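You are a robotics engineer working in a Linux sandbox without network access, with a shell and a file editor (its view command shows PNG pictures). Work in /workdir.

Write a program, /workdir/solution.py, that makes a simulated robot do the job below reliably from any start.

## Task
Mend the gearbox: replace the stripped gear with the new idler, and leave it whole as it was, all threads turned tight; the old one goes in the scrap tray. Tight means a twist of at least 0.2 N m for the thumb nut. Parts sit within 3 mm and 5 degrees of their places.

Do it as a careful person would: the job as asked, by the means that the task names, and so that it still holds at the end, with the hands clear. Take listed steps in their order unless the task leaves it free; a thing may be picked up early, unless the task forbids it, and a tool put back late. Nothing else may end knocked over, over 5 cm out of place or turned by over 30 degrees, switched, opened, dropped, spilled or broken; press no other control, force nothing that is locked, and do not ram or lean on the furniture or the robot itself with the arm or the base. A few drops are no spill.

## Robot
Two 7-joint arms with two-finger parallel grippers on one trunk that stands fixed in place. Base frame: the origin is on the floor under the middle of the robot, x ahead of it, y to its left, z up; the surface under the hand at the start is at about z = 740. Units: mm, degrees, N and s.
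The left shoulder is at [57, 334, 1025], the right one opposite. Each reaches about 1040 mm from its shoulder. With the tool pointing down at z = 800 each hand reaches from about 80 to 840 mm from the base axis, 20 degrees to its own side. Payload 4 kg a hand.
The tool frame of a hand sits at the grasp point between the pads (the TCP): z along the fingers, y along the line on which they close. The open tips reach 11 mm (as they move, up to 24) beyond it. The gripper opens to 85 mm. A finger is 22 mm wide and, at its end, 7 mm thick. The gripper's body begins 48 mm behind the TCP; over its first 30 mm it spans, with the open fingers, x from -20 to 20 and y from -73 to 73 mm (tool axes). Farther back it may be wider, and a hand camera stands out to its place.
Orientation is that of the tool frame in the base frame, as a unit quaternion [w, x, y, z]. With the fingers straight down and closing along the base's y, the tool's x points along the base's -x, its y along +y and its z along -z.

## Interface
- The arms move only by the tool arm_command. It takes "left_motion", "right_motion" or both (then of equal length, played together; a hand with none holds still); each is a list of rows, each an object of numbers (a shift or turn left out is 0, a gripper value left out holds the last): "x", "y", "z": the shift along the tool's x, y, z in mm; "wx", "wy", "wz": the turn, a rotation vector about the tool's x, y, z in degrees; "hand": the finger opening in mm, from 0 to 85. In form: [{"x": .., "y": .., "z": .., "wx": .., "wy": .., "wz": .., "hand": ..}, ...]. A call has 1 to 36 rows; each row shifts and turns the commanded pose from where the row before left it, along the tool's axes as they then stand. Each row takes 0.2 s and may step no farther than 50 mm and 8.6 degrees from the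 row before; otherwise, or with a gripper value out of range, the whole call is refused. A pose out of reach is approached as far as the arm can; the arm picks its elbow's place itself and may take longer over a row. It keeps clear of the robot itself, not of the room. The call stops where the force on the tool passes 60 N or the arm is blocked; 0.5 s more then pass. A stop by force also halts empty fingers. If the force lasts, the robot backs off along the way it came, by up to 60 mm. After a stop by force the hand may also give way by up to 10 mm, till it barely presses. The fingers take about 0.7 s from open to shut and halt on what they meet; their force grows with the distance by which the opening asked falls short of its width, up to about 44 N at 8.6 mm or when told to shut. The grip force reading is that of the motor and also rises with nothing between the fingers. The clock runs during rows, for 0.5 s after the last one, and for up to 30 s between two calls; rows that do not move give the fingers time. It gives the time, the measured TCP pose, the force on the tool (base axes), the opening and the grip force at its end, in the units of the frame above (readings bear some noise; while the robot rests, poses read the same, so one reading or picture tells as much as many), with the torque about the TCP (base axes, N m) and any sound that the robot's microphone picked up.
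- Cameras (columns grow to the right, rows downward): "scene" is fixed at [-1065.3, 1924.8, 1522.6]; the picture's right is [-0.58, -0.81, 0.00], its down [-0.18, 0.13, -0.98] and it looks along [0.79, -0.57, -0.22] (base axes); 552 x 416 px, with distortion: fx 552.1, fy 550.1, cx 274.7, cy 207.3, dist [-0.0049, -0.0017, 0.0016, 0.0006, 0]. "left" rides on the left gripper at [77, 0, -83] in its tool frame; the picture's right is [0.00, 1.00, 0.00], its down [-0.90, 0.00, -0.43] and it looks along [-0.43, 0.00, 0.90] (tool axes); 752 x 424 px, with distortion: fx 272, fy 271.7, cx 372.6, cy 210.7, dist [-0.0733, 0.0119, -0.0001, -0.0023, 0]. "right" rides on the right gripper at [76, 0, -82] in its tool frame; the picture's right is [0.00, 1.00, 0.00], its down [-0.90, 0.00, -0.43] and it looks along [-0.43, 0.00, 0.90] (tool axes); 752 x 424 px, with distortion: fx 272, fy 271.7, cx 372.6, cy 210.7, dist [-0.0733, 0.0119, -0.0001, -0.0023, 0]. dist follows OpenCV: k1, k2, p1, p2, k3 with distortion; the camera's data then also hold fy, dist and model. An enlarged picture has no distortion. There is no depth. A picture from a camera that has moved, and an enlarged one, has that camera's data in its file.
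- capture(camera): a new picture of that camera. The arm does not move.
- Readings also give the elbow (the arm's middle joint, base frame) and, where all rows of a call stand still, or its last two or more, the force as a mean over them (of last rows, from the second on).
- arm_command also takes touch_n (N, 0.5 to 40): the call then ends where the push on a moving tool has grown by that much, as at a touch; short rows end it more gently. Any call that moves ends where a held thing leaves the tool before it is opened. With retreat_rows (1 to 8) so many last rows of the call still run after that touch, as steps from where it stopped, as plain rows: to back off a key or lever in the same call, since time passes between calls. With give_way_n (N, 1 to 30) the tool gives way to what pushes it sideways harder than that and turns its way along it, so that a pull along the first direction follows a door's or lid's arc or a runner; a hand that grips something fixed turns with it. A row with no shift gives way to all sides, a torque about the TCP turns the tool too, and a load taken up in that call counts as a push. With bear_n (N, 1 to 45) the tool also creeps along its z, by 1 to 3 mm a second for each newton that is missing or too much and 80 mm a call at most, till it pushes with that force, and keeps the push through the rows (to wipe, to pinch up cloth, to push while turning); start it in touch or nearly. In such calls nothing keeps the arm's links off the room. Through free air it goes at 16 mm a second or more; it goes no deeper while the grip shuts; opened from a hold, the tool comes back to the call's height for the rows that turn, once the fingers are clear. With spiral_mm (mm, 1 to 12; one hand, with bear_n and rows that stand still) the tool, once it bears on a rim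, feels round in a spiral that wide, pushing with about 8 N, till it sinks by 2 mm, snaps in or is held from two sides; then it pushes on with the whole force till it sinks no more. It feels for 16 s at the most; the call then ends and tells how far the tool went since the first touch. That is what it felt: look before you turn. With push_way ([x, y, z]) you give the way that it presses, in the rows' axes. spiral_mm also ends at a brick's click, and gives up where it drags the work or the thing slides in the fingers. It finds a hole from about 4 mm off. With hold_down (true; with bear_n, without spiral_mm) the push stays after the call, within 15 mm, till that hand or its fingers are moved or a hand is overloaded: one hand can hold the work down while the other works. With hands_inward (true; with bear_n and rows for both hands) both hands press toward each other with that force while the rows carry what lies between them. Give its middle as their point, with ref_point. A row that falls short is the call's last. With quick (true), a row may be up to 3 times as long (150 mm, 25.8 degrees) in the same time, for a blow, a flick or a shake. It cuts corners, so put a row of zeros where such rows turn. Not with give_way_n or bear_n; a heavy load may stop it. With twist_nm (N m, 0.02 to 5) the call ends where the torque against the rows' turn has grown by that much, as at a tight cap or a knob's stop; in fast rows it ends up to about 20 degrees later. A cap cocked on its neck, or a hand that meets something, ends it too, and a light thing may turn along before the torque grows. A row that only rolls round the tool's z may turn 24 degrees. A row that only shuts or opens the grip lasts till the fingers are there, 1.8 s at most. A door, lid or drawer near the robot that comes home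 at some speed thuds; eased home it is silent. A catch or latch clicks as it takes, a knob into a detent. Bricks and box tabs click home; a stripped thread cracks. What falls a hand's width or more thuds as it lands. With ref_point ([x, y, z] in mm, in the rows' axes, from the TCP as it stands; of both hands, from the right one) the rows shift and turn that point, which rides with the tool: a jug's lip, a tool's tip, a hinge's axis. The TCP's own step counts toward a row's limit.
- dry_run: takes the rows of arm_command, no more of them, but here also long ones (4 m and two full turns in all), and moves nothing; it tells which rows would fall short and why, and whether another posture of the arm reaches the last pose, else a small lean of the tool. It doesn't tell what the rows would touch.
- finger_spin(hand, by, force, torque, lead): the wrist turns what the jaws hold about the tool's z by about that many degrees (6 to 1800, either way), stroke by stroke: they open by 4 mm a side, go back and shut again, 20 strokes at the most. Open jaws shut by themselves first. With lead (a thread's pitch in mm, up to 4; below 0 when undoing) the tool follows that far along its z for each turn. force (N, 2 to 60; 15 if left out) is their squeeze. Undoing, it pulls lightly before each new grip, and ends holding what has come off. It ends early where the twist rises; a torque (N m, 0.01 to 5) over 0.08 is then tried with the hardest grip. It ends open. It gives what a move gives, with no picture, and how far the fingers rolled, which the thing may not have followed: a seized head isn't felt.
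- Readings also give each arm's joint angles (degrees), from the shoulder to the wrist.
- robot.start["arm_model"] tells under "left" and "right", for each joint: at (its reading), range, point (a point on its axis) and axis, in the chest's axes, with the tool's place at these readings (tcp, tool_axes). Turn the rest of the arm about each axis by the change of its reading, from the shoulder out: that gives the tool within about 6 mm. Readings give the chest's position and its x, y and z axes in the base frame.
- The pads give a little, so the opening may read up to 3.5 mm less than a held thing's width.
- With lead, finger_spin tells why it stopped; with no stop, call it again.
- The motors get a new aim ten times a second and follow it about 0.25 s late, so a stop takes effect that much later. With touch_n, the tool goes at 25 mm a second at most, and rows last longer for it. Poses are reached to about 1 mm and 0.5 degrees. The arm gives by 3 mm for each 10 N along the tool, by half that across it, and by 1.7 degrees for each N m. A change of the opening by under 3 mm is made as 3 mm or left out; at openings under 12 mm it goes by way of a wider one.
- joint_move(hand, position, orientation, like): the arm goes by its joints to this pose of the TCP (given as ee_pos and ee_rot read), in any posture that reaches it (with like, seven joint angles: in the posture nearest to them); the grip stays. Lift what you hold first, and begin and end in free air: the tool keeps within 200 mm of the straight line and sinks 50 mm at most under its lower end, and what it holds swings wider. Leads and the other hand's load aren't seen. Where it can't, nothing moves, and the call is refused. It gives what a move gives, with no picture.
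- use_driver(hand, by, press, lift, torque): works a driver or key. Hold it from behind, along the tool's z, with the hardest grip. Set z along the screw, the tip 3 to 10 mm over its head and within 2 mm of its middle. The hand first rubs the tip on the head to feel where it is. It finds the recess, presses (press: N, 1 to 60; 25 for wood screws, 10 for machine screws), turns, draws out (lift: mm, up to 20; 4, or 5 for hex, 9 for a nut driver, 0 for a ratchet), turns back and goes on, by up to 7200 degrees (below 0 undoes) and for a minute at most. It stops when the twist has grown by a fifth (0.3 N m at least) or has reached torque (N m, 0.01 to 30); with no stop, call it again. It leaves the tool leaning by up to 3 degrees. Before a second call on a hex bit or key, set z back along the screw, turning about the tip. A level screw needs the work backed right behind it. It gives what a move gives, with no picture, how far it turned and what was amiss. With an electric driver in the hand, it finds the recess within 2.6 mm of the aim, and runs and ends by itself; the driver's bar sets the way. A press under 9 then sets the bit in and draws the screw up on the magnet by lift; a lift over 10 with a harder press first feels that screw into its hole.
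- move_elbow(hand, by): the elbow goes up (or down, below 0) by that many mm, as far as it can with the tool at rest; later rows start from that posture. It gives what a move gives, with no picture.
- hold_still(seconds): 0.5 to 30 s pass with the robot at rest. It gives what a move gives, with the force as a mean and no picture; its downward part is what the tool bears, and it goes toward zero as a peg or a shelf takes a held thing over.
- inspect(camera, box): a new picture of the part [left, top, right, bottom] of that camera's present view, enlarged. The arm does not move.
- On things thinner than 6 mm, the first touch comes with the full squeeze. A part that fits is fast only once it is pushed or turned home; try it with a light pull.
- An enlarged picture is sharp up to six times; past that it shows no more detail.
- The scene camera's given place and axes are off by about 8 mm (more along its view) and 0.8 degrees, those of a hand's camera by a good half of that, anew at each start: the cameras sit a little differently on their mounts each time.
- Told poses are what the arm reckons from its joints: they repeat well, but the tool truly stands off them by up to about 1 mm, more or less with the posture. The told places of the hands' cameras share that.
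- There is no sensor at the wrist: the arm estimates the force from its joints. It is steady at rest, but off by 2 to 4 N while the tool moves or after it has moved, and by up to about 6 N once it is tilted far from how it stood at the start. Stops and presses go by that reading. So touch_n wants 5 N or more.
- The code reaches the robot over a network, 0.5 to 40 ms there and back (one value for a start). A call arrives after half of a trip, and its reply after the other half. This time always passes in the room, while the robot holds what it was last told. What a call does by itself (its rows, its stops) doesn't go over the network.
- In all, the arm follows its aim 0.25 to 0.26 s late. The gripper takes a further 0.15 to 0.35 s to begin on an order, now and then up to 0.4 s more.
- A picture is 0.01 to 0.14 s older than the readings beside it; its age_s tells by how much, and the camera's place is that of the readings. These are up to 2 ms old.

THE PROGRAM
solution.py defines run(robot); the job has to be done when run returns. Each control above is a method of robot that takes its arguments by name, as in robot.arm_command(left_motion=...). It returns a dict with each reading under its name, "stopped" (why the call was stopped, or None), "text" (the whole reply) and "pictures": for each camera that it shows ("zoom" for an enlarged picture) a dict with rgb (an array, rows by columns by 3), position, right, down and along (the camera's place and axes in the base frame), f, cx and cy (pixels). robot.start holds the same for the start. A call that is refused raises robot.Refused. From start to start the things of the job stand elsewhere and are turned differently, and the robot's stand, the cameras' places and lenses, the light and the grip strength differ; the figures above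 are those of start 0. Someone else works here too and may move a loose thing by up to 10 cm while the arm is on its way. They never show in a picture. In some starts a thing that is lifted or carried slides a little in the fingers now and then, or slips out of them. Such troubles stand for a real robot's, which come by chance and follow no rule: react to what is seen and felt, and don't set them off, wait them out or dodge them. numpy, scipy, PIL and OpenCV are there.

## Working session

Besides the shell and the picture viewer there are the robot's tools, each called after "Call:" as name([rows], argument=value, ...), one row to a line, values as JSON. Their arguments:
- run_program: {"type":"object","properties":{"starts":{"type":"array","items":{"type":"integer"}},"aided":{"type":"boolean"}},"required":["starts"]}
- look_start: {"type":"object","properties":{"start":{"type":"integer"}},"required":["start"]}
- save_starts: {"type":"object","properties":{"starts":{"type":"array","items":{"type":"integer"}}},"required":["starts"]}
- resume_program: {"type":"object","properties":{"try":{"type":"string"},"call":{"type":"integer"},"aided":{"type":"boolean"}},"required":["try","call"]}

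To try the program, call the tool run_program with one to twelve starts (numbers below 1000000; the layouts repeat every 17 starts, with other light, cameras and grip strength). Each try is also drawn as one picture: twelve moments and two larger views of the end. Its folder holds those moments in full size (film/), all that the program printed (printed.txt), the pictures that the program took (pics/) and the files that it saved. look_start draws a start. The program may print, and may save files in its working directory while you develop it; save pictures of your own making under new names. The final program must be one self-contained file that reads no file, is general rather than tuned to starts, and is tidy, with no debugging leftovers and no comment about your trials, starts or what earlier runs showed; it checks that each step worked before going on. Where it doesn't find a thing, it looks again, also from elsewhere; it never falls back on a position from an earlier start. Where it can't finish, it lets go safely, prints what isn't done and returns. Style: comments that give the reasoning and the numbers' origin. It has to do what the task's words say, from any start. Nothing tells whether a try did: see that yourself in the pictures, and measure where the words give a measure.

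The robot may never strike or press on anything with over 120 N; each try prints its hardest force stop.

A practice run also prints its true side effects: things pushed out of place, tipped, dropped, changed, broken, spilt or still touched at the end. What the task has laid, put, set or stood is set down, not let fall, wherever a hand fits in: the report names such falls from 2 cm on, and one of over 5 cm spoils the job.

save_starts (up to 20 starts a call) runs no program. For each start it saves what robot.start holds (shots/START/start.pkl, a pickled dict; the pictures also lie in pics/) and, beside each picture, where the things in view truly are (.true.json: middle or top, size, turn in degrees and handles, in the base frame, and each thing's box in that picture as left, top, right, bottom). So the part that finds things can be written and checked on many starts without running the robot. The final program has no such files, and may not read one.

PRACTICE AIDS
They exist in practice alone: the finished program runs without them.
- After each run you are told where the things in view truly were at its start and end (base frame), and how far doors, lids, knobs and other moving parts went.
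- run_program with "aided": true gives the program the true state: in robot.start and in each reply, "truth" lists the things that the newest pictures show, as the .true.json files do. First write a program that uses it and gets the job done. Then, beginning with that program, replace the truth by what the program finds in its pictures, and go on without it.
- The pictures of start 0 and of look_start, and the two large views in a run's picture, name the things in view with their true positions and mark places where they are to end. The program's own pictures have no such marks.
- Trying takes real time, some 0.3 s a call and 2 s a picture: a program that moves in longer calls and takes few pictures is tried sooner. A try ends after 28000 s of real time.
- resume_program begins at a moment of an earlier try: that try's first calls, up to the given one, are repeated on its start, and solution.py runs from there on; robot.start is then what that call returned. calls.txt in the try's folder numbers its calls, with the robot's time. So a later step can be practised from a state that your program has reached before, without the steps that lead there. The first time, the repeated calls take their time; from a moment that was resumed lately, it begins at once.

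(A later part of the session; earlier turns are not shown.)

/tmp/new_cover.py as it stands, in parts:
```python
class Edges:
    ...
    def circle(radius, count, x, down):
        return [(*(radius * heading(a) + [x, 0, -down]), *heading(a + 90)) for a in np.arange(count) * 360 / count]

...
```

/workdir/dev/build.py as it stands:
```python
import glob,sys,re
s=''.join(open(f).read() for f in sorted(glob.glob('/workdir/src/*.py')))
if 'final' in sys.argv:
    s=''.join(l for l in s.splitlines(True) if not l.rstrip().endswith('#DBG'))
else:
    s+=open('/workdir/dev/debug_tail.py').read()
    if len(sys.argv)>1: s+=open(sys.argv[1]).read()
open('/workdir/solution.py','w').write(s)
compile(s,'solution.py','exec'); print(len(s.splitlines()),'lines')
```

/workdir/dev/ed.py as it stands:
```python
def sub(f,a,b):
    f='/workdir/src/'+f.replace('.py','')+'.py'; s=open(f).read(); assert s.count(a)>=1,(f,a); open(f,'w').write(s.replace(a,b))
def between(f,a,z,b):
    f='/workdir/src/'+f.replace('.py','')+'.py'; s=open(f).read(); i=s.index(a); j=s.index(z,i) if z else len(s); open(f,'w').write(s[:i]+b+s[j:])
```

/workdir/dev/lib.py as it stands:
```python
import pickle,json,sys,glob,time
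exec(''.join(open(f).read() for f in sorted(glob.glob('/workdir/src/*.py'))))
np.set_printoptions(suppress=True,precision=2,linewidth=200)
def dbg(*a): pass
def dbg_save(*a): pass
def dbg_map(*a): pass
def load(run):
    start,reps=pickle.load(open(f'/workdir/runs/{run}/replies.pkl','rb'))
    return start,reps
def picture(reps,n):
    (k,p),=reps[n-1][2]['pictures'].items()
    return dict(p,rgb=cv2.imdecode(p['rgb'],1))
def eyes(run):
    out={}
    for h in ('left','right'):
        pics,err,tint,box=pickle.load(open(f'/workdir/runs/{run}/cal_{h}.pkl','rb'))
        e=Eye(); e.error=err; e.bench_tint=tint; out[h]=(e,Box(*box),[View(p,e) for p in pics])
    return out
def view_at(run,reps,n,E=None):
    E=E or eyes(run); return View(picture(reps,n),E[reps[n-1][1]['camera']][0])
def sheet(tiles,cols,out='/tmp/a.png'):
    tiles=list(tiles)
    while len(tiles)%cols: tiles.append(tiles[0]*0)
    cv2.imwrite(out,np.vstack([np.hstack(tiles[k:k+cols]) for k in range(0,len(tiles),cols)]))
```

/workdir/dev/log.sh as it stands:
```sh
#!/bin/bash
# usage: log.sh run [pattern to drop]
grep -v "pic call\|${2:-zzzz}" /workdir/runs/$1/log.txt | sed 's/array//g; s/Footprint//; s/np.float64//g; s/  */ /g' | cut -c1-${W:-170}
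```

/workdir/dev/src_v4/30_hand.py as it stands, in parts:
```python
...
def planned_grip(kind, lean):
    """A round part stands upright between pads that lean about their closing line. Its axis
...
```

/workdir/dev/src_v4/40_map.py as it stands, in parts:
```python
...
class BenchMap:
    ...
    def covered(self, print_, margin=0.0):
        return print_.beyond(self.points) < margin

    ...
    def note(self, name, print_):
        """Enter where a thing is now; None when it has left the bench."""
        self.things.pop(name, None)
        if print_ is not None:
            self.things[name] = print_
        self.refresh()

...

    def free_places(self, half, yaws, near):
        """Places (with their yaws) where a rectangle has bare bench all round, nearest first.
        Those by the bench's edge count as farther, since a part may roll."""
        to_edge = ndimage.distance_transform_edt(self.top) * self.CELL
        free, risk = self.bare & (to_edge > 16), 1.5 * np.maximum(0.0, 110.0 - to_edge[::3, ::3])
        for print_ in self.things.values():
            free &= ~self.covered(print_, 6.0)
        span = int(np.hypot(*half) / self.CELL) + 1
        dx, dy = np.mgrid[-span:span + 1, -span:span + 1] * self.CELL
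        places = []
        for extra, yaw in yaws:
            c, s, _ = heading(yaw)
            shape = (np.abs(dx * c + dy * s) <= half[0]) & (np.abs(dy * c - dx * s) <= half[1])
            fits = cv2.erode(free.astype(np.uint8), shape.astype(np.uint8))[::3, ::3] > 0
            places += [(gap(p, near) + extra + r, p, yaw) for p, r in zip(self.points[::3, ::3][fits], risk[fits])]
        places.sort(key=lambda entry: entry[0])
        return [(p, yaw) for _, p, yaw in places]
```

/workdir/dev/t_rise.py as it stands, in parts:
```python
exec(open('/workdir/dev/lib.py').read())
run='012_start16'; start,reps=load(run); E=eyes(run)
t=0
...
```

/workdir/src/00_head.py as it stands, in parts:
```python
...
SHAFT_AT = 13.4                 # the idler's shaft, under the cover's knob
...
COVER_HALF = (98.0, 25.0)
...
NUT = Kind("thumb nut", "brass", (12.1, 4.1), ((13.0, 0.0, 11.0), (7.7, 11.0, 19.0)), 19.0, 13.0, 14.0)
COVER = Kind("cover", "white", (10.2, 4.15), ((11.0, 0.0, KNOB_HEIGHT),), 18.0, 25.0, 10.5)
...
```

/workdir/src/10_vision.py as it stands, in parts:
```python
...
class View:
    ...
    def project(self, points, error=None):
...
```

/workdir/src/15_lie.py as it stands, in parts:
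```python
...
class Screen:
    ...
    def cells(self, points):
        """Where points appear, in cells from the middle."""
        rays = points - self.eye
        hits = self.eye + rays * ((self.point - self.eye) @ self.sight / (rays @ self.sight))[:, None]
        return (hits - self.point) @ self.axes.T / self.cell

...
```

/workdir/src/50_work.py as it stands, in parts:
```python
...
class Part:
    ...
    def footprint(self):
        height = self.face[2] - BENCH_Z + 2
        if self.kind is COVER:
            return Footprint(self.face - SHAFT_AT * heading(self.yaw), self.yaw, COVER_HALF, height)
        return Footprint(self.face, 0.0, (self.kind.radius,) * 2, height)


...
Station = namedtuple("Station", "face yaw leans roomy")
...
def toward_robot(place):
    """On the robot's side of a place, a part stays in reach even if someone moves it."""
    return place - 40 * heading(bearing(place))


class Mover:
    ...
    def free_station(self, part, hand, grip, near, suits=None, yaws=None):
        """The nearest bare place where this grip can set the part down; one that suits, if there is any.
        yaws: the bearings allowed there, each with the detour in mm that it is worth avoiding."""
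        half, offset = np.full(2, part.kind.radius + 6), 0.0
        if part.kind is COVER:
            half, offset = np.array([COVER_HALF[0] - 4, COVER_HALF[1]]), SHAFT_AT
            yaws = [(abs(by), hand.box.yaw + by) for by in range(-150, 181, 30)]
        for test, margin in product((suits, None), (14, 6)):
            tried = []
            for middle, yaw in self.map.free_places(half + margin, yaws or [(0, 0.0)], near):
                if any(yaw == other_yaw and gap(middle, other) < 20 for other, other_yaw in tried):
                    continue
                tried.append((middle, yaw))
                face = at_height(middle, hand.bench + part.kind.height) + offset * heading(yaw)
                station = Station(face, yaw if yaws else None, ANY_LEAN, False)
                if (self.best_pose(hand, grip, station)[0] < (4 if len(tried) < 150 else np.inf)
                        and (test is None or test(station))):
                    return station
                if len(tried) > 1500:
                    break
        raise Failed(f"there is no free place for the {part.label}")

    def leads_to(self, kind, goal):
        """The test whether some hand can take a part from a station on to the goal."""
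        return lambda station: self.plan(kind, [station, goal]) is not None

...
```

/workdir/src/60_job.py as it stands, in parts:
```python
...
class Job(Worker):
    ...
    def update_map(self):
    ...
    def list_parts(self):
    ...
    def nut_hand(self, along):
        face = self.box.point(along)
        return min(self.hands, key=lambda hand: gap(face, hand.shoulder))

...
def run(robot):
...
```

```bash
cd /workdir; python3 - <<'E'
exec(open('dev/ed.py').read())
sub('40_map','''    def free_places(self, half, yaws, near):
        """Places (with their yaws) where a rectangle has bare bench all round, nearest first.
        Those by the bench's edge count as farther, since a part may roll."""''','''    def free_places(self, half, yaws, near, roll):
        """Places (with their yaws) where a rectangle has bare bench all round, nearest first.
        Those count as farther that are nearer to the bench's edge than a part may roll."""''')
sub('40_map','np.maximum(0.0, 110.0 - to_edge[::3, ::3])','np.maximum(0.0, roll - to_edge[::3, ::3])')
sub('50_work','''        half, offset = np.full(2, part.kind.radius + 6), 0.0
        if part.kind is COVER:
            half, offset = np.array([COVER_HALF[0] - 4, COVER_HALF[1]]), SHAFT_AT
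''','''        # A round part that drops from the gearbox's height may roll some 180 mm.
        half, offset, roll = np.full(2, part.kind.radius + 6), 0.0, 180.0
        if part.kind is COVER:
            half, offset, roll = np.array([COVER_HALF[0] - 4, COVER_HALF[1]]), SHAFT_AT, 110.0
''')
sub('50_work','yaws or [(0, 0.0)], near):','yaws or [(0, 0.0)], near, roll):')
E
cat > /tmp/r2.py <<'E'
exec(open('/workdir/dev/lib.py').read())
from multiprocessing import Pool
cv2.setNumThreads(1)
def go(run):
    start,reps=load(run); E=eyes(run)
    class R: pass
    r=R(); r.start=start
    job=Job(r)
    for h in job.hands: h.eye.error,h.eye.bench_tint,h.box=E[h.name][0].error,E[h.name][0].bench_tint,E[h.name][1]
    for n,(name,kw,rep) in enumerate(reps[:45]):
        if name=='capture' and rep.get('time',0)<60: job.views.append(view_at(run,reps,n+1,E))
    job.box=job.hands[0].box; job.update_map(); job.list_parts()
    d=ndimage.distance_transform_edt(job.map.top)*4; s=run
    for along,nut in job.nuts.items():
        hand=job.nut_hand(along); goal=Station(nut.seat,None,(0,),True)
        st=job.free_station(nut,hand,planned_grip(NUT,0),toward_robot(goal.face),job.leads_to(NUT,goal))
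        nut.face=st.face; job.map.note(nut.label,nut.footprint())
        s+=f' | stud edge {d[job.map.cells(nut.seat)]:.0f} -> {st.face[:2].round()} by {(st.face-nut.seat)[:2].round()} edge {d[job.map.cells(st.face)]:.0f}'
    m=job.map; h=m.ground.copy(); im=np.zeros(h.shape+(3,),np.uint8); im[m.top>0]=(60,60,60); im[m.bare]=(60,140,60); im[h>0]=(200,200,200)
    for k,p in m.things.items(): im[m.covered(p)]=(0,200,255) if 'nut' in k else (200,120,0) if k=='cover' else (0,0,200) if k=='tray' else (255,255,255) if k=='idler' else (120,60,60)
    c=m.cells(job.box.middle); im=np.pad(im,((80,80),(80,80),(0,0)))[c[0]+20:c[0]+140,c[1]:c[1]+160][::-1,::-1]
    return s,cv2.putText(cv2.resize(im,None,fx=2,fy=2,interpolation=0),run[4:],(4,14),0,0.5,(0,0,255))
runs=['012_start0','021_start1','021_start19','021_start20','021_start21','021_start5','024_start108','021_start7','024_start110','024_start111','013_start10','014_start11','014_start12','014_start13','014_start14','024_start100','012_start16']
with Pool(2) as p: res=p.map(go,runs)
for s,_ in res: print(s)
sheet([im for _,im in res],5)
E
OMP_NUM_THREADS=1 python3 /tmp/r2.py
```

```text
012_start0 | stud edge 156 -> [720. 112.] by [ 90. -37.] edge 244 | stud edge 152 -> [732. -92.] by [102. -73.] edge 172
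021_start1 | stud edge 152 -> [648. 136.] by [19. 86.] edge 176 | stud edge 152 -> [ 720. -116.] by [90.  2.] edge 244
021_start19 | stud edge 152 -> [624. 280.] by [ -6. 131.] edge 148 | stud edge 156 -> [ 552. -104.] by [-78. -85.] edge 76
021_start20 | stud edge 156 -> [708. 232.] by [28. 83.] edge 184 | stud edge 152 -> [ 600. -188.] by [ -80. -169.] edge 72
021_start21 | stud edge 156 -> [684. 232.] by [ 4. 83.] edge 160 | stud edge 152 -> [ 600. -200.] by [ -80. -181.] edge 64
021_start5 | stud edge 152 -> [648. 136.] by [18. 87.] edge 176 | stud edge 156 -> [ 720. -140.] by [ 90. -21.] edge 224
024_start108 | stud edge 156 -> [660. 232.] by [30. 83.] edge 184 | stud edge 156 -> [732. -92.] by [102. -73.] edge 172
021_start7 | stud edge 156 -> [624. 100.] by [ -6. 101.] edge 152 | stud edge 152 -> [ 648. -248.] by [ 19. -79.] edge 168
024_start110 | stud edge 152 -> [504. -44.] by [-195. -114.] edge 220 | stud edge 148 -> [444.  52.] by [-87. -18.] edge 160
024_start111 | stud edge 152 -> [636.  88.] by [ 7. 89.] edge 160 | stud edge 152 -> [ 708. -164.] by [79.  5.] edge 232
013_start10 | stud edge 156 -> [672. 280.] by [-8. 81.] edge 148 | stud edge 152 -> [600. -44.] by [-80. -75.] edge 72
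014_start11 | stud edge 156 -> [660. 208.] by [ 30. 159.] edge 184 | stud edge 152 -> [ 720. -116.] by [90.  3.] edge 244
014_start12 | stud edge 152 -> [660. 232.] by [30. 83.] edge 184 | stud edge 156 -> [732. -92.] by [101. -73.] edge 176
014_start13 | stud edge 156 -> [660. 184.] by [29. 85.] edge 184 | stud edge 156 -> [ 552. -188.] by [ -78. -119.] edge 76
014_start14 | stud edge 156 -> [720.  88.] by [ 90. -11.] edge 244 | stud edge 156 -> [720. -68.] by [88.  1.] edge 244
024_start100 | stud edge 151 -> [ 732. -140.] by [  32. -111.] edge 264 | stud edge 148 -> [ 492. -188.] by [ -40. -159.] edge 191
012_start16 | stud edge 156 -> [708. 184.] by [28. 85.] edge 184 | stud edge 156 -> [ 600. -152.] by [-79. -83.] edge 76
```

View /tmp/a.png

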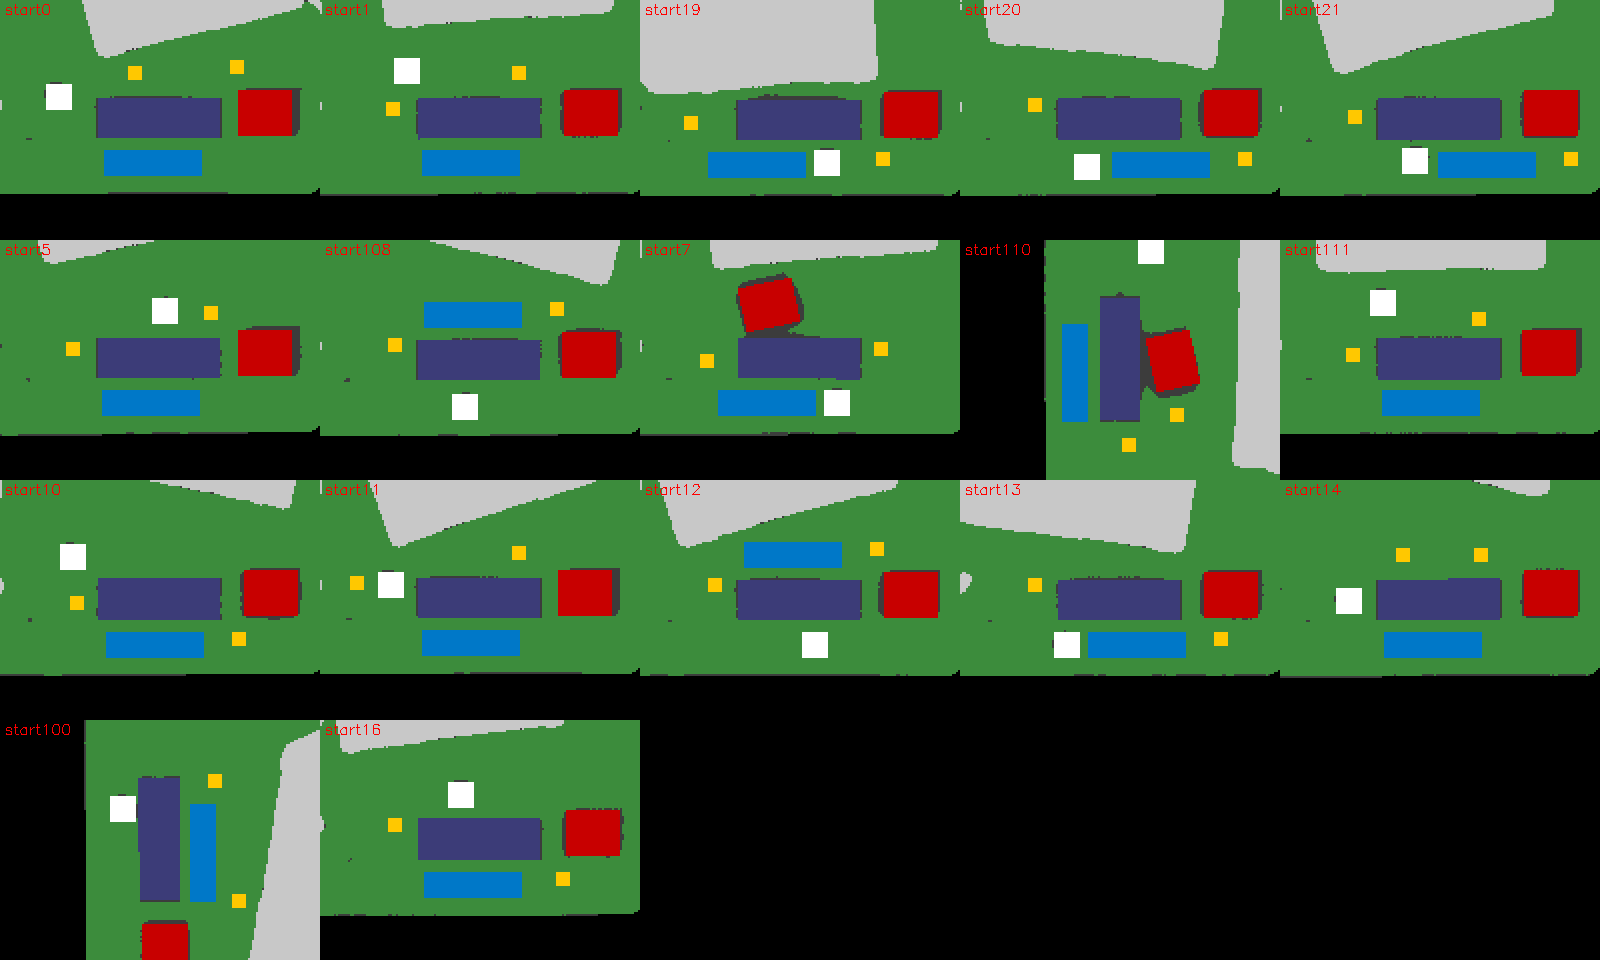

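```bash
cd /workdir; python3 dev/build.py
```

```text
2234 lines
```

Call:
run_program(starts=[200,201,202,203,204,205,206,207,208,209,210,211])

```text
start 200: the program ran to its end; ended at 704 s after 285 calls; force stops 0; side effects: none; picture: runs/025_start200/film.png
truly, at the start (base frame, mm): output gear middle [630.0, -22.0, 778.0], turned -90.0 degrees; idler middle [542.0, 124.0, 751.0], turned -163.0 degrees; gearbox cover middle [630.0, 15.0, 799.0], turned -90.0 degrees; thumb nut middle [630.0, 99.0, 805.0], turned -90.0 degrees; thumb nut middle [630.0, -69.0, 805.0], turned -90.0 degrees; stripped gear middle [630.0, 28.0, 778.0], turned -83.0 degrees; steer scrap top [640.0, -205.0, 744.0], turned -90.0 degrees; scrap tray middle [640.0, -205.0, 752.0], turned -90.0 degrees; drive shoe middle [570.0, 385.0, 759.0], turned -90.0 degrees; sampler barrel middle [655.0, 355.0, 780.0], turned -90.0 degrees
truly, at the end (base frame, mm): output gear middle [630.0, -22.0, 778.0], turned -90.0 degrees; idler middle [630.0, 28.0, 778.0], turned -157.0 degrees; gearbox cover middle [630.0, 15.0, 799.0], turned -90.0 degrees; thumb nut middle [630.0, 99.0, 805.0], turned -56.0 degrees; thumb nut middle [630.0, -69.0, 805.0], turned -69.0 degrees; stripped gear middle [636.0, -204.0, 755.0], turned -98.0 degrees; steer scrap top [640.0, -205.0, 744.0], turned -90.0 degrees; drive shoe middle [570.0, 385.0, 759.0], turned -90.0 degrees; sampler barrel middle [655.0, 355.0, 780.0], turned -90.0 degrees
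Done: the new idler is in, the gearbox is closed and tight, the stripped gear is in the tray.
time 703.7 calls 285 cpu 23

start 201: the program ran to its end; ended at 725 s after 302 calls; force stops 5, the hardest at 65 N; side effects: none; picture: runs/025_start201/film.png
truly, at the start (base frame, mm): output gear middle [630.0, -22.0, 778.0], turned -90.0 degrees; idler middle [631.0, 196.0, 751.0], turned 119.0 degrees; gearbox cover middle [630.0, 15.0, 799.0], turned -90.0 degrees; thumb nut middle [630.0, 99.0, 805.0], turned -90.0 degrees; thumb nut middle [630.0, -69.0, 805.0], turned -90.0 degrees; stripped gear middle [630.0, 28.0, 778.0], turned -83.0 degrees; steer scrap top [640.0, -205.0, 744.0], turned -90.0 degrees; scrap tray middle [640.0, -205.0, 752.0], turned -90.0 degrees; drive shoe middle [570.0, 385.0, 759.0], turned -90.0 degrees; sampler barrel middle [655.0, 355.0, 780.0], turned -90.0 degrees
truly, at the end (base frame, mm): output gear middle [630.0, -22.0, 778.0], turned -90.0 degrees; idler middle [630.0, 28.0, 778.0], turned 112.0 degrees; gearbox cover middle [630.0, 14.0, 799.0], turned -90.0 degrees; thumb nut middle [805.0, -186.0, 749.0], turned 87.0 degrees; thumb nut middle [720.0, -67.0, 749.0], turned 118.0 degrees; stripped gear middle [640.0, -208.0, 755.0], turned -98.0 degrees; steer scrap top [640.0, -205.0, 744.0], turned -90.0 degrees; drive shoe middle [570.0, 385.0, 759.0], turned -90.0 degrees; sampler barrel middle [655.0, 355.0, 780.0], turned -90.0 degrees
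Trying again: the thumb nut slipped out of the fingers.
Trying again: the thumb nut slipped out of the fingers.
Trying again: the left arm didn't get where it was going (stopped in row 5 (left hand): the force on the tool passed its limit at 65 N (the readings are from after the stop); the commanded pose is now the measured one).
While setting it down: the thumb nut slipped out of the fingers.
Trying again: the left arm didn't get where it was going (stopped in row 15 (left hand): the force on the tool passed its limit at 65 N (the readings are from after the stop); the commanded pose is now the measured one).
While setting it down: the thumb nut slipped out of the fingers.
Trying again: the left arm didn't get where it was going (stopped in row 15 (left hand): the force on the tool passed its limit at 65 N (the readings are from after the stop); the commanded pose is now the measured one).
While setting it down: the thumb nut slipped out of the fingers.
Trying again: the left arm didn't get where it was going (stopped in row 4 (left hand): the force on the tool passed its limit at 62 N (the readings are from after the stop); the commanded pose is now the measured one).
While setting it down: the thumb nut slipped out of the fingers.
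Trying again: the left arm didn't get where it was going (stopped in row 15 (left hand): the force on the tool passed its limit at 63 N (the readings are from after the stop); the commanded pose is now the measured one).
While setting it down: the thumb nut slipped out of the fingers.
Stopped: it went wrong too often. Not done: screw the first thumb nut tight; screw the second thumb nut tight; check the result and take the hands away.
time 725.2 calls 302 cpu 49

start 202: the program ran to its end; ended at 705 s after 262 calls; force stops 0; side effects: none; picture: runs/025_start202/film.png
truly, at the start (base frame, mm): output gear middle [578.0, -30.0, 778.0], turned -180.0 degrees; idler middle [676.0, 44.0, 751.0], turned -18.0 degrees; gearbox cover middle [615.0, -30.0, 799.0], turned -180.0 degrees; thumb nut middle [699.0, -30.0, 805.0], turned -180.0 degrees; thumb nut middle [531.0, -30.0, 805.0], turned -180.0 degrees; stripped gear middle [629.0, -30.0, 778.0], turned -172.0 degrees; steer scrap top [395.0, -40.0, 744.0], turned -180.0 degrees; leaflet middle [560.0, -338.0, 873.0], turned 171.0 degrees; scrap tray middle [395.0, -40.0, 752.0], turned -180.0 degrees
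truly, at the end (base frame, mm): output gear middle [578.0, -30.0, 778.0], turned -180.0 degrees; idler middle [628.0, -30.0, 778.0], turned -23.0 degrees; gearbox cover middle [615.0, -29.0, 799.0], turned 180.0 degrees; thumb nut middle [699.0, -30.0, 805.0], turned 34.0 degrees; thumb nut middle [531.0, -30.0, 805.0], turned 20.0 degrees; stripped gear middle [383.0, -40.0, 755.0], turned -173.0 degrees; steer scrap top [395.0, -40.0, 744.0], turned -180.0 degrees; leaflet middle [560.0, -338.0, 873.0], turned 171.0 degrees
Done: the new idler is in, the gearbox is closed and tight, the stripped gear is in the tray.
time 704.8 calls 262 cpu 21

start 203: the program ran to its end; ended at 434 s after 169 calls; force stops 0; side effects: none; picture: runs/025_start203/film.png
truly, at the start (base frame, mm): output gear middle [680.0, -22.0, 778.0], turned -90.0 degrees; idler middle [772.0, 53.0, 751.0], turned 121.0 degrees; gearbox cover middle [680.0, 15.0, 799.0], turned -90.0 degrees; thumb nut middle [680.0, 99.0, 805.0], turned -90.0 degrees; thumb nut middle [680.0, -69.0, 805.0], turned -90.0 degrees; stripped gear middle [680.0, 28.0, 778.0], turned -83.0 degrees; steer scrap top [690.0, -205.0, 744.0], turned -90.0 degrees; scrap tray middle [690.0, -205.0, 752.0], turned -90.0 degrees; drive shoe middle [620.0, 385.0, 759.0], turned -90.0 degrees; sampler barrel middle [705.0, 355.0, 780.0], turned -90.0 degrees
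truly, at the end (base frame, mm): output gear middle [680.0, -22.0, 778.0], turned -90.0 degrees; idler middle [780.0, 125.0, 751.0], turned 122.0 degrees; gearbox cover middle [589.0, 28.0, 749.0], turned -90.0 degrees; thumb nut middle [708.0, 183.0, 749.0], turned 133.0 degrees; thumb nut middle [600.0, -140.0, 749.0], turned 138.0 degrees; stripped gear middle [689.0, -204.0, 755.0], turned -112.0 degrees; steer scrap top [690.0, -205.0, 744.0], turned -90.0 degrees; drive shoe middle [620.0, 385.0, 759.0], turned -90.0 degrees; sampler barrel middle [705.0, 355.0, 780.0], turned -90.0 degrees
Stopped: the idler can't be brought within reach of its place. Not done: fit the new idler; put the cover back; screw the first thumb nut tight; screw the second thumb nut tight; check the result and take the hands away.
time 433.9 calls 169 cpu 18

start 204: the program ran to its end; ended at 729 s after 265 calls; force stops 0; side effects: none; picture: runs/025_start204/film.png
truly, at the start (base frame, mm): output gear middle [630.0, 28.0, 778.0], turned -90.0 degrees; idler middle [675.0, 267.0, 751.0], turned 72.0 degrees; gearbox cover middle [630.0, 65.0, 799.0], turned -90.0 degrees; thumb nut middle [630.0, 149.0, 805.0], turned -90.0 degrees; thumb nut middle [630.0, -19.0, 805.0], turned -90.0 degrees; stripped gear middle [630.0, 78.0, 778.0], turned -83.0 degrees; steer scrap top [640.0, -155.0, 744.0], turned -90.0 degrees; scrap tray middle [640.0, -155.0, 752.0], turned -90.0 degrees; drive shoe middle [570.0, 435.0, 759.0], turned -90.0 degrees; sampler barrel middle [655.0, 405.0, 780.0], turned -90.0 degrees
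truly, at the end (base frame, mm): output gear middle [630.0, 28.0, 778.0], turned -90.0 degrees; idler middle [630.0, 79.0, 778.0], turned 68.0 degrees; gearbox cover middle [630.0, 65.0, 799.0], turned -90.0 degrees; thumb nut middle [630.0, 149.0, 805.0], turned -60.0 degrees; thumb nut middle [630.0, -19.0, 805.0], turned 110.0 degrees; stripped gear middle [641.0, -156.0, 755.0], turned -83.0 degrees; steer scrap top [640.0, -155.0, 744.0], turned -90.0 degrees; drive shoe middle [570.0, 435.0, 759.0], turned -90.0 degrees; sampler barrel middle [655.0, 405.0, 780.0], turned -90.0 degrees
Done: the new idler is in, the gearbox is closed and tight, the stripped gear is in the tray.
time 729.3 calls 265 cpu 21

start 205: the program ran to its end; ended at 696 s after 262 calls; force stops 0; side effects: none; picture: runs/025_start205/film.png
truly, at the start (base frame, mm): output gear middle [630.0, -72.0, 778.0], turned -90.0 degrees; idler middle [724.0, 110.0, 751.0], turned -145.0 degrees; gearbox cover middle [630.0, -35.0, 799.0], turned -90.0 degrees; thumb nut middle [630.0, 49.0, 805.0], turned -90.0 degrees; thumb nut middle [630.0, -119.0, 805.0], turned -90.0 degrees; stripped gear middle [630.0, -22.0, 778.0], turned -83.0 degrees; steer scrap top [640.0, -255.0, 744.0], turned -90.0 degrees; sampler barrel middle [655.0, 305.0, 780.0], turned -90.0 degrees; drive shoe middle [570.0, 335.0, 759.0], turned -90.0 degrees; scrap tray middle [640.0, -255.0, 752.0], turned -90.0 degrees
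truly, at the end (base frame, mm): output gear middle [630.0, -72.0, 778.0], turned -90.0 degrees; idler middle [630.0, -22.0, 778.0], turned -143.0 degrees; gearbox cover middle [630.0, -35.0, 799.0], turned -90.0 degrees; thumb nut middle [630.0, 49.0, 805.0], turned -168.0 degrees; thumb nut middle [630.0, -119.0, 805.0], turned 113.0 degrees; stripped gear middle [638.0, -256.0, 755.0], turned -102.0 degrees; steer scrap top [640.0, -255.0, 744.0], turned -90.0 degrees; drive shoe middle [570.0, 335.0, 759.0], turned -90.0 degrees; sampler barrel middle [655.0, 305.0, 780.0], turned -90.0 degrees
Done: the new idler is in, the gearbox is closed and tight, the stripped gear is in the tray.
time 695.7 calls 262 cpu 20

start 206: the program ran to its end; ended at 756 s after 344 calls; force stops 0; side effects: none; picture: runs/025_start206/film.png
truly, at the start (base frame, mm): output gear middle [630.0, 28.0, 778.0], turned -90.0 degrees; idler middle [545.0, 8.0, 751.0], turned -57.0 degrees; gearbox cover middle [630.0, 65.0, 799.0], turned -90.0 degrees; thumb nut middle [630.0, 149.0, 805.0], turned -90.0 degrees; thumb nut middle [630.0, -19.0, 805.0], turned -90.0 degrees; stripped gear middle [630.0, 78.0, 778.0], turned -83.0 degrees; steer scrap top [640.0, -155.0, 744.0], turned -90.0 degrees; drive shoe middle [570.0, 435.0, 759.0], turned -90.0 degrees; sampler barrel middle [655.0, 405.0, 780.0], turned -90.0 degrees; scrap tray middle [640.0, -155.0, 752.0], turned -90.0 degrees; leaflet middle [796.0, 142.0, 873.0], turned -87.0 degrees
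truly, at the end (base frame, mm): output gear middle [630.0, 28.0, 778.0], turned -90.0 degrees; idler middle [630.0, 78.0, 778.0], turned -52.0 degrees; gearbox cover middle [630.0, 64.0, 799.0], turned -90.0 degrees; thumb nut middle [630.0, 149.0, 805.0], turned 0.0 degrees; thumb nut middle [630.0, -19.0, 805.0], turned -97.0 degrees; stripped gear middle [641.0, -156.0, 755.0], turned -83.0 degrees; steer scrap top [640.0, -155.0, 744.0], turned -90.0 degrees; drive shoe middle [570.0, 435.0, 759.0], turned -90.0 degrees; sampler barrel middle [655.0, 405.0, 780.0], turned -90.0 degrees
Done: the new idler is in, the gearbox is closed and tight, the stripped gear is in the tray.
time 756.2 calls 344 cpu 21

start 207: the program ran to its end; ended at 739 s after 265 calls; force stops 0; side effects: none; picture: runs/025_start207/film.png
truly, at the start (base frame, mm): output gear middle [680.0, 28.0, 778.0], turned -90.0 degrees; idler middle [584.0, 131.0, 751.0], turned -134.0 degrees; gearbox cover middle [680.0, 65.0, 799.0], turned -90.0 degrees; thumb nut middle [680.0, 149.0, 805.0], turned -90.0 degrees; thumb nut middle [680.0, -19.0, 805.0], turned -90.0 degrees; stripped gear middle [680.0, 78.0, 778.0], turned -83.0 degrees; steer scrap top [690.0, -155.0, 744.0], turned -90.0 degrees; scrap tray middle [690.0, -155.0, 752.0], turned -90.0 degrees
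truly, at the end (base frame, mm): output gear middle [680.0, 28.0, 778.0], turned -90.0 degrees; idler middle [680.0, 78.0, 778.0], turned -127.0 degrees; gearbox cover middle [680.0, 65.0, 799.0], turned -90.0 degrees; thumb nut middle [680.0, 149.0, 805.0], turned -60.0 degrees; thumb nut middle [680.0, -19.0, 805.0], turned 112.0 degrees; stripped gear middle [687.0, -157.0, 755.0], turned -97.0 degrees; steer scrap top [690.0, -155.0, 744.0], turned -90.0 degrees; drive shoe middle [620.0, 435.0, 759.0], turned -90.0 degrees; sampler barrel middle [705.0, 405.0, 780.0], turned -90.0 degrees
Done: the new idler is in, the gearbox is closed and tight, the stripped gear is in the tray.
time 739.4 calls 265 cpu 20

start 208: the program ran to its end; ended at 730 s after 261 calls; force stops 0; side effects: none; picture: runs/025_start208/film.png
truly, at the start (base frame, mm): output gear middle [680.0, 28.0, 778.0], turned -90.0 degrees; idler middle [598.0, 110.0, 751.0], turned 61.0 degrees; gearbox cover middle [680.0, 65.0, 799.0], turned -90.0 degrees; thumb nut middle [680.0, 149.0, 805.0], turned -90.0 degrees; thumb nut middle [680.0, -19.0, 805.0], turned -90.0 degrees; stripped gear middle [680.0, 78.0, 778.0], turned -83.0 degrees; steer scrap top [690.0, -155.0, 744.0], turned -90.0 degrees; drive shoe middle [620.0, 435.0, 759.0], turned -90.0 degrees; sampler barrel middle [705.0, 405.0, 780.0], turned -90.0 degrees; scrap tray middle [690.0, -155.0, 752.0], turned -90.0 degrees
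truly, at the end (base frame, mm): output gear middle [680.0, 28.0, 778.0], turned -90.0 degrees; idler middle [680.0, 78.0, 778.0], turned 67.0 degrees; gearbox cover middle [680.0, 65.0, 799.0], turned -90.0 degrees; thumb nut middle [680.0, 149.0, 805.0], turned 121.0 degrees; thumb nut middle [680.0, -19.0, 805.0], turned 112.0 degrees; stripped gear middle [688.0, -155.0, 755.0], turned -97.0 degrees; steer scrap top [690.0, -155.0, 744.0], turned -90.0 degrees; drive shoe middle [620.0, 435.0, 759.0], turned -90.0 degrees; sampler barrel middle [705.0, 405.0, 780.0], turned -90.0 degrees
Done: the new idler is in, the gearbox is closed and tight, the stripped gear is in the tray.
time 730.2 calls 261 cpu 24

start 209: the program ran to its end; ended at 716 s after 268 calls; force stops 0; side effects: none; picture: runs/025_start209/film.png
truly, at the start (base frame, mm): output gear middle [630.0, -72.0, 778.0], turned -90.0 degrees; idler middle [725.0, -50.0, 751.0], turned 11.0 degrees; gearbox cover middle [630.0, -35.0, 799.0], turned -90.0 degrees; thumb nut middle [630.0, 49.0, 805.0], turned -90.0 degrees; thumb nut middle [630.0, -119.0, 805.0], turned -90.0 degrees; stripped gear middle [630.0, -22.0, 778.0], turned -83.0 degrees; steer scrap top [640.0, -255.0, 744.0], turned -90.0 degrees; scrap tray middle [640.0, -255.0, 752.0], turned -90.0 degrees; drive shoe middle [570.0, 335.0, 759.0], turned -90.0 degrees; sampler barrel middle [655.0, 305.0, 780.0], turned -90.0 degrees
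truly, at the end (base frame, mm): output gear middle [630.0, -72.0, 778.0], turned -90.0 degrees; idler middle [630.0, -22.0, 778.0], turned 7.0 degrees; gearbox cover middle [630.0, -35.0, 799.0], turned -90.0 degrees; thumb nut middle [630.0, 49.0, 805.0], turned -164.0 degrees; thumb nut middle [630.0, -119.0, 805.0], turned 113.0 degrees; stripped gear middle [636.0, -256.0, 755.0], turned -97.0 degrees; steer scrap top [640.0, -255.0, 744.0], turned -90.0 degrees; drive shoe middle [570.0, 335.0, 759.0], turned -90.0 degrees; sampler barrel middle [655.0, 305.0, 780.0], turned -90.0 degrees
Done: the new idler is in, the gearbox is closed and tight, the stripped gear is in the tray.
time 716.0 calls 268 cpu 20

start 210: the program ran to its end; ended at 721 s after 266 calls; force stops 0; side effects: none; picture: runs/025_start210/film.png
truly, at the start (base frame, mm): output gear middle [630.0, 28.0, 778.0], turned -90.0 degrees; idler middle [537.0, 92.0, 751.0], turned -56.0 degrees; gearbox cover middle [630.0, 65.0, 799.0], turned -90.0 degrees; thumb nut middle [630.0, 149.0, 805.0], turned -90.0 degrees; thumb nut middle [630.0, -19.0, 805.0], turned -90.0 degrees; stripped gear middle [630.0, 78.0, 778.0], turned -83.0 degrees; steer scrap top [640.0, -155.0, 744.0], turned -90.0 degrees; drive shoe middle [570.0, 435.0, 759.0], turned -90.0 degrees; sampler barrel middle [655.0, 405.0, 780.0], turned -90.0 degrees; scrap tray middle [640.0, -155.0, 752.0], turned -90.0 degrees
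truly, at the end (base frame, mm): output gear middle [630.0, 28.0, 778.0], turned -90.0 degrees; idler middle [630.0, 78.0, 778.0], turned -52.0 degrees; gearbox cover middle [630.0, 65.0, 799.0], turned -90.0 degrees; thumb nut middle [630.0, 149.0, 805.0], turned -59.0 degrees; thumb nut middle [630.0, -19.0, 805.0], turned 108.0 degrees; stripped gear middle [636.0, -156.0, 755.0], turned -83.0 degrees; steer scrap top [640.0, -155.0, 744.0], turned -90.0 degrees; drive shoe middle [570.0, 435.0, 759.0], turned -90.0 degrees; sampler barrel middle [655.0, 405.0, 780.0], turned -90.0 degrees
Done: the new idler is in, the gearbox is closed and tight, the stripped gear is in the tray.
time 721.5 calls 266 cpu 20

start 211: the program ran to its end; ended at 673 s after 257 calls; force stops 0; side effects: none; picture: runs/025_start211/film.png
truly, at the start (base frame, mm): output gear middle [630.0, -122.0, 778.0], turned -90.0 degrees; idler middle [542.0, -159.0, 751.0], turned 67.0 degrees; gearbox cover middle [630.0, -85.0, 799.0], turned -90.0 degrees; thumb nut middle [630.0, -1.0, 805.0], turned -90.0 degrees; thumb nut middle [630.0, -169.0, 805.0], turned -90.0 degrees; stripped gear middle [630.0, -72.0, 778.0], turned -83.0 degrees; steer scrap top [730.0, -25.0, 744.0], turned -73.0 degrees; drive shoe middle [570.0, 285.0, 759.0], turned -90.0 degrees; sampler barrel middle [655.0, 255.0, 780.0], turned -90.0 degrees
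truly, at the end (base frame, mm): output gear middle [630.0, -122.0, 778.0], turned -90.0 degrees; idler middle [630.0, -72.0, 778.0], turned 68.0 degrees; gearbox cover middle [630.0, -86.0, 799.0], turned -90.0 degrees; thumb nut middle [630.0, -1.0, 805.0], turned 63.0 degrees; thumb nut middle [630.0, -169.0, 805.0], turned 112.0 degrees; stripped gear middle [731.0, -28.0, 755.0], turned -67.0 degrees; steer scrap top [730.0, -25.0, 744.0], turned -73.0 degrees; drive shoe middle [570.0, 285.0, 759.0], turned -90.0 degrees; sampler barrel middle [655.0, 255.0, 780.0], turned -90.0 degrees
Done: the new idler is in, the gearbox is closed and tight, the stripped gear is in the tray.
time 672.8 calls 257 cpu 20
```

```bash
cd /workdir; W=175 dev/log.sh 025_start201 "stroke\|   face\|   sides\|File\|\^\^\|~~" | sed -n '/screw the first/,$p' | head -48; echo; W=175 dev/log.sh 025_start203 "stroke\|   face\|File\|\^\^\|~~" | sed -n '/fit the new idler/,$p' | head -24
```

```text
 429 ===== screw the first thumb nut tight
 432 travel left [720. 88.02 811.17] yaw 0 [0. 0. 0.] top 848 stretch 714 bend 80 [ -1. 81. 160.] off 0.4 
 432 examine thumb nut 1 (([719.45, 88.36, 759.85]), ([-0.55, 0.34, 0.68]), 'yaw 0.0', 'q 1.00')
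 437 close thumb nut 1 [-0.14 0.02 -0.37] w 26.0 force 47.7 False
 443 call 182 ['stopped in row 21 (left hand): the held thing left the tool; the commanded pose is now the measured one']
 443 MISHAP the thumb nut slipped out of the fingers
 447 travel left [689.25 103.26 930. ] yaw -0 [ 0. -0. 0.] top 848 stretch 706 bend 88 [ 1. 88. 160.] off 0.7 
 452 travel left [627.21 94.47 930. ] yaw 177 [ 0. -0. 0.] top 848 stretch 654 bend 77 [-25. 80. -6.] off 1.0 
 452 candidates thumb nut 1 []
 458 travel left [ 592.64 41.1 1040. ] yaw -9 [ 0. -0. 0.] top 848 stretch 691 bend 94 [ 2. 94. 160.] off 0.3 
 463 travel left [ 585.81 21.42 1040. ] yaw 169 [ 0. -0. 0.] top 848 stretch 694 bend 95 [-22. 97. -10.] off 0.8 
 463 candidates thumb nut 1 [(0.08, ([627., -27.])), (-0.23, ([555., 648.])), (-0.5, ([555., 651.]))]
 466 travel left [632.89 -12.72 855. ] yaw 249 [ 0. -0. 0.] top 848 stretch 686 bend 76 [-37. 82. -84.] off 1.0 
 470 travel left [634.17 -39.88 855. ] yaw 117 [ 0. -0. 0.] top 848 stretch 702 bend 80 [-17. 80. 36.] off 1.3 
 474 travel left [612.54 -23.4 855. ] yaw -13 [ 0. -0. 0.] top 848 stretch 675 bend 74 [ 4. 74. 158.] off 1.3 
 474 LIE 1 thumb nut 1 [628.6 -21.2 804.8] slant 106 az 111 q 0.06 
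 485 travel left [545.52 636.53 859. ] yaw 52 [ 0. -0. 0.] top 859 stretch 592 bend 60 [ -6. 61. 165.] off 1.8 
 489 travel left [569.69 649. 859. ] yaw 182 [ 0. -0. 0.] top 859 stretch 618 bend 64 [-31. 70. 50.] off 1.3 
 493 travel left [544.61 659.5 859. ] yaw 314 [ 0. -0. 0.] top 859 stretch 603 bend 62 [-52. 78. -66.] off 1.0 
 493 LIE 2 thumb nut 1 [556.9 668.3 752. ] slant 161 az 120 q 0.97 
 493 hold cost 12.5 left handle 0 to 90 lean 20 from yaw 144 [-10.86 52.86 0. ] open 38.0 covered 8.9
 502 travel left [530.79 679.39 791.62] yaw 144 [-10.86 52.86 0. ] top 797 stretch 515 bend 28 [-65. 50. 152.] off 0.5 
 507 rescue thumb nut 1 touched False [-0.24 0.34 -0.03] w 30.8
 513 call 209 ['stopped in row 15 (left hand): the held thing left the tool; the commanded pose is now the measured one']
 513 MISHAP the thumb nut slipped out of the fingers
 518 travel left [588.68 640.93 930. ] yaw 50 [ 0. -0. 0.] top 820 stretch 650 bend 76 [ -3. 76. 163.] off 0.5 
 523 travel left [529.12 573.47 930. ] yaw 227 [ 0. -0. 0.] top 859 stretch 571 bend 65 [-30. 72. 4.] off 0.9 
 523 candidates thumb nut 1 [(0.84, ([556., 667.])), (0.61, ([556., 667.]))]
 526 travel left [546.03 678.04 855. ] yaw 315 [ 0. -0. 0.] top 820 stretch 614 bend 63 [-50. 78. -69.] off 0.8 
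 530 travel left [571.37 668.17 855. ] yaw 183 [ 0. -0. 0.] top 820 stretch 629 bend 66 [-30. 71. 49.] off 1.0 
 534 travel left [547.52 655.11 855. ] yaw 53 [ 0. -0. 0.] top 820 stretch 603 bend 61 [ -4. 62. 163.] off 0.7 
 534 LIE 3 thumb nut 1 [556.5 670.5 751.9] slant 159 az -116 q 1.04 
 534 hold cost 14.7 left handle 0 to 90 lean -56 from yaw 37 [-10.31 -15.72 0. ] open 37.9 covered 7.3
 539 travel left [544.29 669.21 800.82] yaw 37 [-10.31 -15.72 0. ] top 798 stretch 513 bend 27 [ 12. 28. 175.] off 0.6 
 545 rescue thumb nut 1 touched False [0.13 0.01 1.02] w 30.4
 549 call 226 ['stops so far: 1, the hardest at 65 N', 'stopped in row 5 (left hand): the force on the tool passed its limit at 65 N (the readings are from after the stop); th
 549 travel left [587.44 198.93 801.94] yaw 217 [ 0. 56. 0.] top 868 stretch 439 bend 11 [ 34. 29. 154.] off 472.9 stopped in row 5 (left hand): the force on the tool passed i
 549 MISHAP the left arm didn't get where it was going (stopped in row 5 (left hand): the force on the tool passed its limit at 65 N (the readings are from after the stop); th
 551 call 227 ['stops so far: 1, the hardest at 65 N', 'stopped in row 8 (left hand): the held thing left the tool; the commanded pose is now the measured one']
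 552 call 228 ['stops so far: 1, the hardest at 65 N']
 554 call 229 ['stops so far: 1, the hardest at 65 N']
 554 travel left [572.36 687.56 930. ] yaw 54 [ 0. -0. 0.] top 778 stretch 661 bend 78 [ 21. 80. 149.] off 0.3 
 560 call 231 ['stops so far: 1, the hardest at 65 N']
 560 travel left [518.24 615.64 930. ] yaw 231 [ 0. -0. 0.] top 799 stretch 581 bend 66 [ -8. 67. -13.] off 0.3 
 560 candidates thumb nut 1 [(0.91, ([555., 669.])), (0.69, ([555., 667.])), (-0.01, ([483., 554.])), (-0.18, ([483., 464.]))]
 562 call 233 ['stops so far: 1, the hardest at 65 N']
 562 travel left [544.9 679.9 855. ] yaw 315 [ 0. -0. 0.] top 787 stretch 614 bend 63 [-26. 68. -82.] off 0.6 
 566 call 235 ['stops so far: 1, the hardest at 65 N']

 370 ===== fit the new idler
 376 travel right [ 420. -500. 1070.] yaw -55 [0. 0. 0.] top 800 stretch 534 bend 79 [ 25. 84. 126.] off 3.3 
 382 travel left [765.44 52. 820.66] yaw 0 [ 0. -14. 0.] top 850 stretch 700 bend 64 [ 1. 63. 156.] off 0.5 
 382 examine idler (([771.51, 53.48, 762.54]), ([ 3.51, 1.48, -0.17]), 'yaw 1.2', 'q 0.75')
 388 close idler [-0.62 -0.06 0.34] w 19.6 force 39.4 False
 391 travel left [777.44 124. 813.48] yaw 0 [ 0. -14. 0.] top 814 stretch 685 bend 58 [ -0. 58. 163.] off 0.7 
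 395 set down idler [780. 124. 762.71] above 0.3 True
 399 travel left [778.64 124.27 820.26] yaw -15 [ 0. -10. 0.] top 776 stretch 705 bend 68 [ 10. 69. 175.] off 0.7 
 399 examine idler (([780.22, 124.65, 762.32]), ([-0.17, 0.85, -0.39]), 'yaw 0.9', 'q 0.74')
 404 close idler [ 0.3 -1.28 0.14] w 20.0 force 39.0 False
 407 travel left [778.24 124.47 790.26] yaw -15 [ 0. -10. 0.] top 788 stretch 701 bend 64 [ 11. 64. 175.] off 0.7 
 409 set down idler [780. 124. 762.71] above -0.1 True
 413 travel left [778.73 124.32 820.26] yaw -15 [ 0. -10. 0.] top 776 stretch 705 bend 68 [ 11. 68. 176.] off 0.4 
 413 examine idler (([780.28, 124.22, 762.45]), ([-0.21, 0.37, -0.26]), 'yaw 1.0', 'q 0.75')
 419 close idler [ 0.47 -0.46 0.04] w 20.0 force 38.8 False
 421 travel left [778.24 124.47 790.26] yaw -15 [ 0. -10. 0.] top 788 stretch 701 bend 64 [ 11. 64. 175.] off 0.6 
 423 set down idler [780. 124. 762.71] above 0.0 True
 426 Traceback (most recent call last):
 job.persist(step)
 return step()
 hand = self.take(self.idler, Station(seat_for(self.box), None, SMALL_LEAN, True))
 raise Failed(f"the {part.label} can't be brought within reach of its place")
<run_path>.Failed: the idler can't be brought within reach of its place
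```

View /workdir/runs/025_start201/map.png

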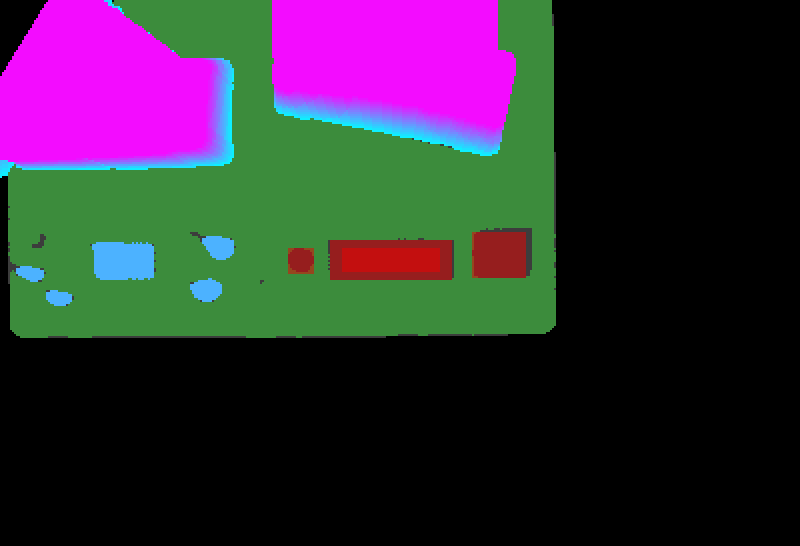

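```bash
cd /workdir; grep -n "pic call" runs/025_start201/log.txt | sed -n '/ 44[0-9] /,/ 495 /p' | head -12; cat > /tmp/s1.py <<'E'
exec(open('/workdir/dev/lib.py').read())
run='025_start201'; start,reps=load(run); E=eyes(run)
T=[]
ns=[n+1 for n,(name,kw,r) in enumerate(reps) if name=='capture' and 182<n<195]
for n in ns:
    v=view_at(run,reps,n,E); im=v.rgb.copy()
    c=v.project(np.array([805,-186,750.])).astype(int); cv2.circle(im,tuple(map(int,c)),22,(255,0,0),1); print(n,c)
    T.append(im[...,::-1])
sheet(T,2)
E
python3 /tmp/s1.py
```

```text
154: 447    pic call 184 capture
156: 452    pic call 186 capture
159: 458    pic call 188 capture
161: 463    pic call 190 capture
164: 466    pic call 192 inspect
166: 470    pic call 194 inspect
168: 474    pic call 196 inspect
172: 485    pic call 199 inspect
174: 489    pic call 201 inspect
176: 493    pic call 203 inspect
185: 518    pic call 212 capture
187: 523    pic call 214 capture
184 [139 259]
186 [725 -67]
188 [265 283]
190 [529 -91]
```

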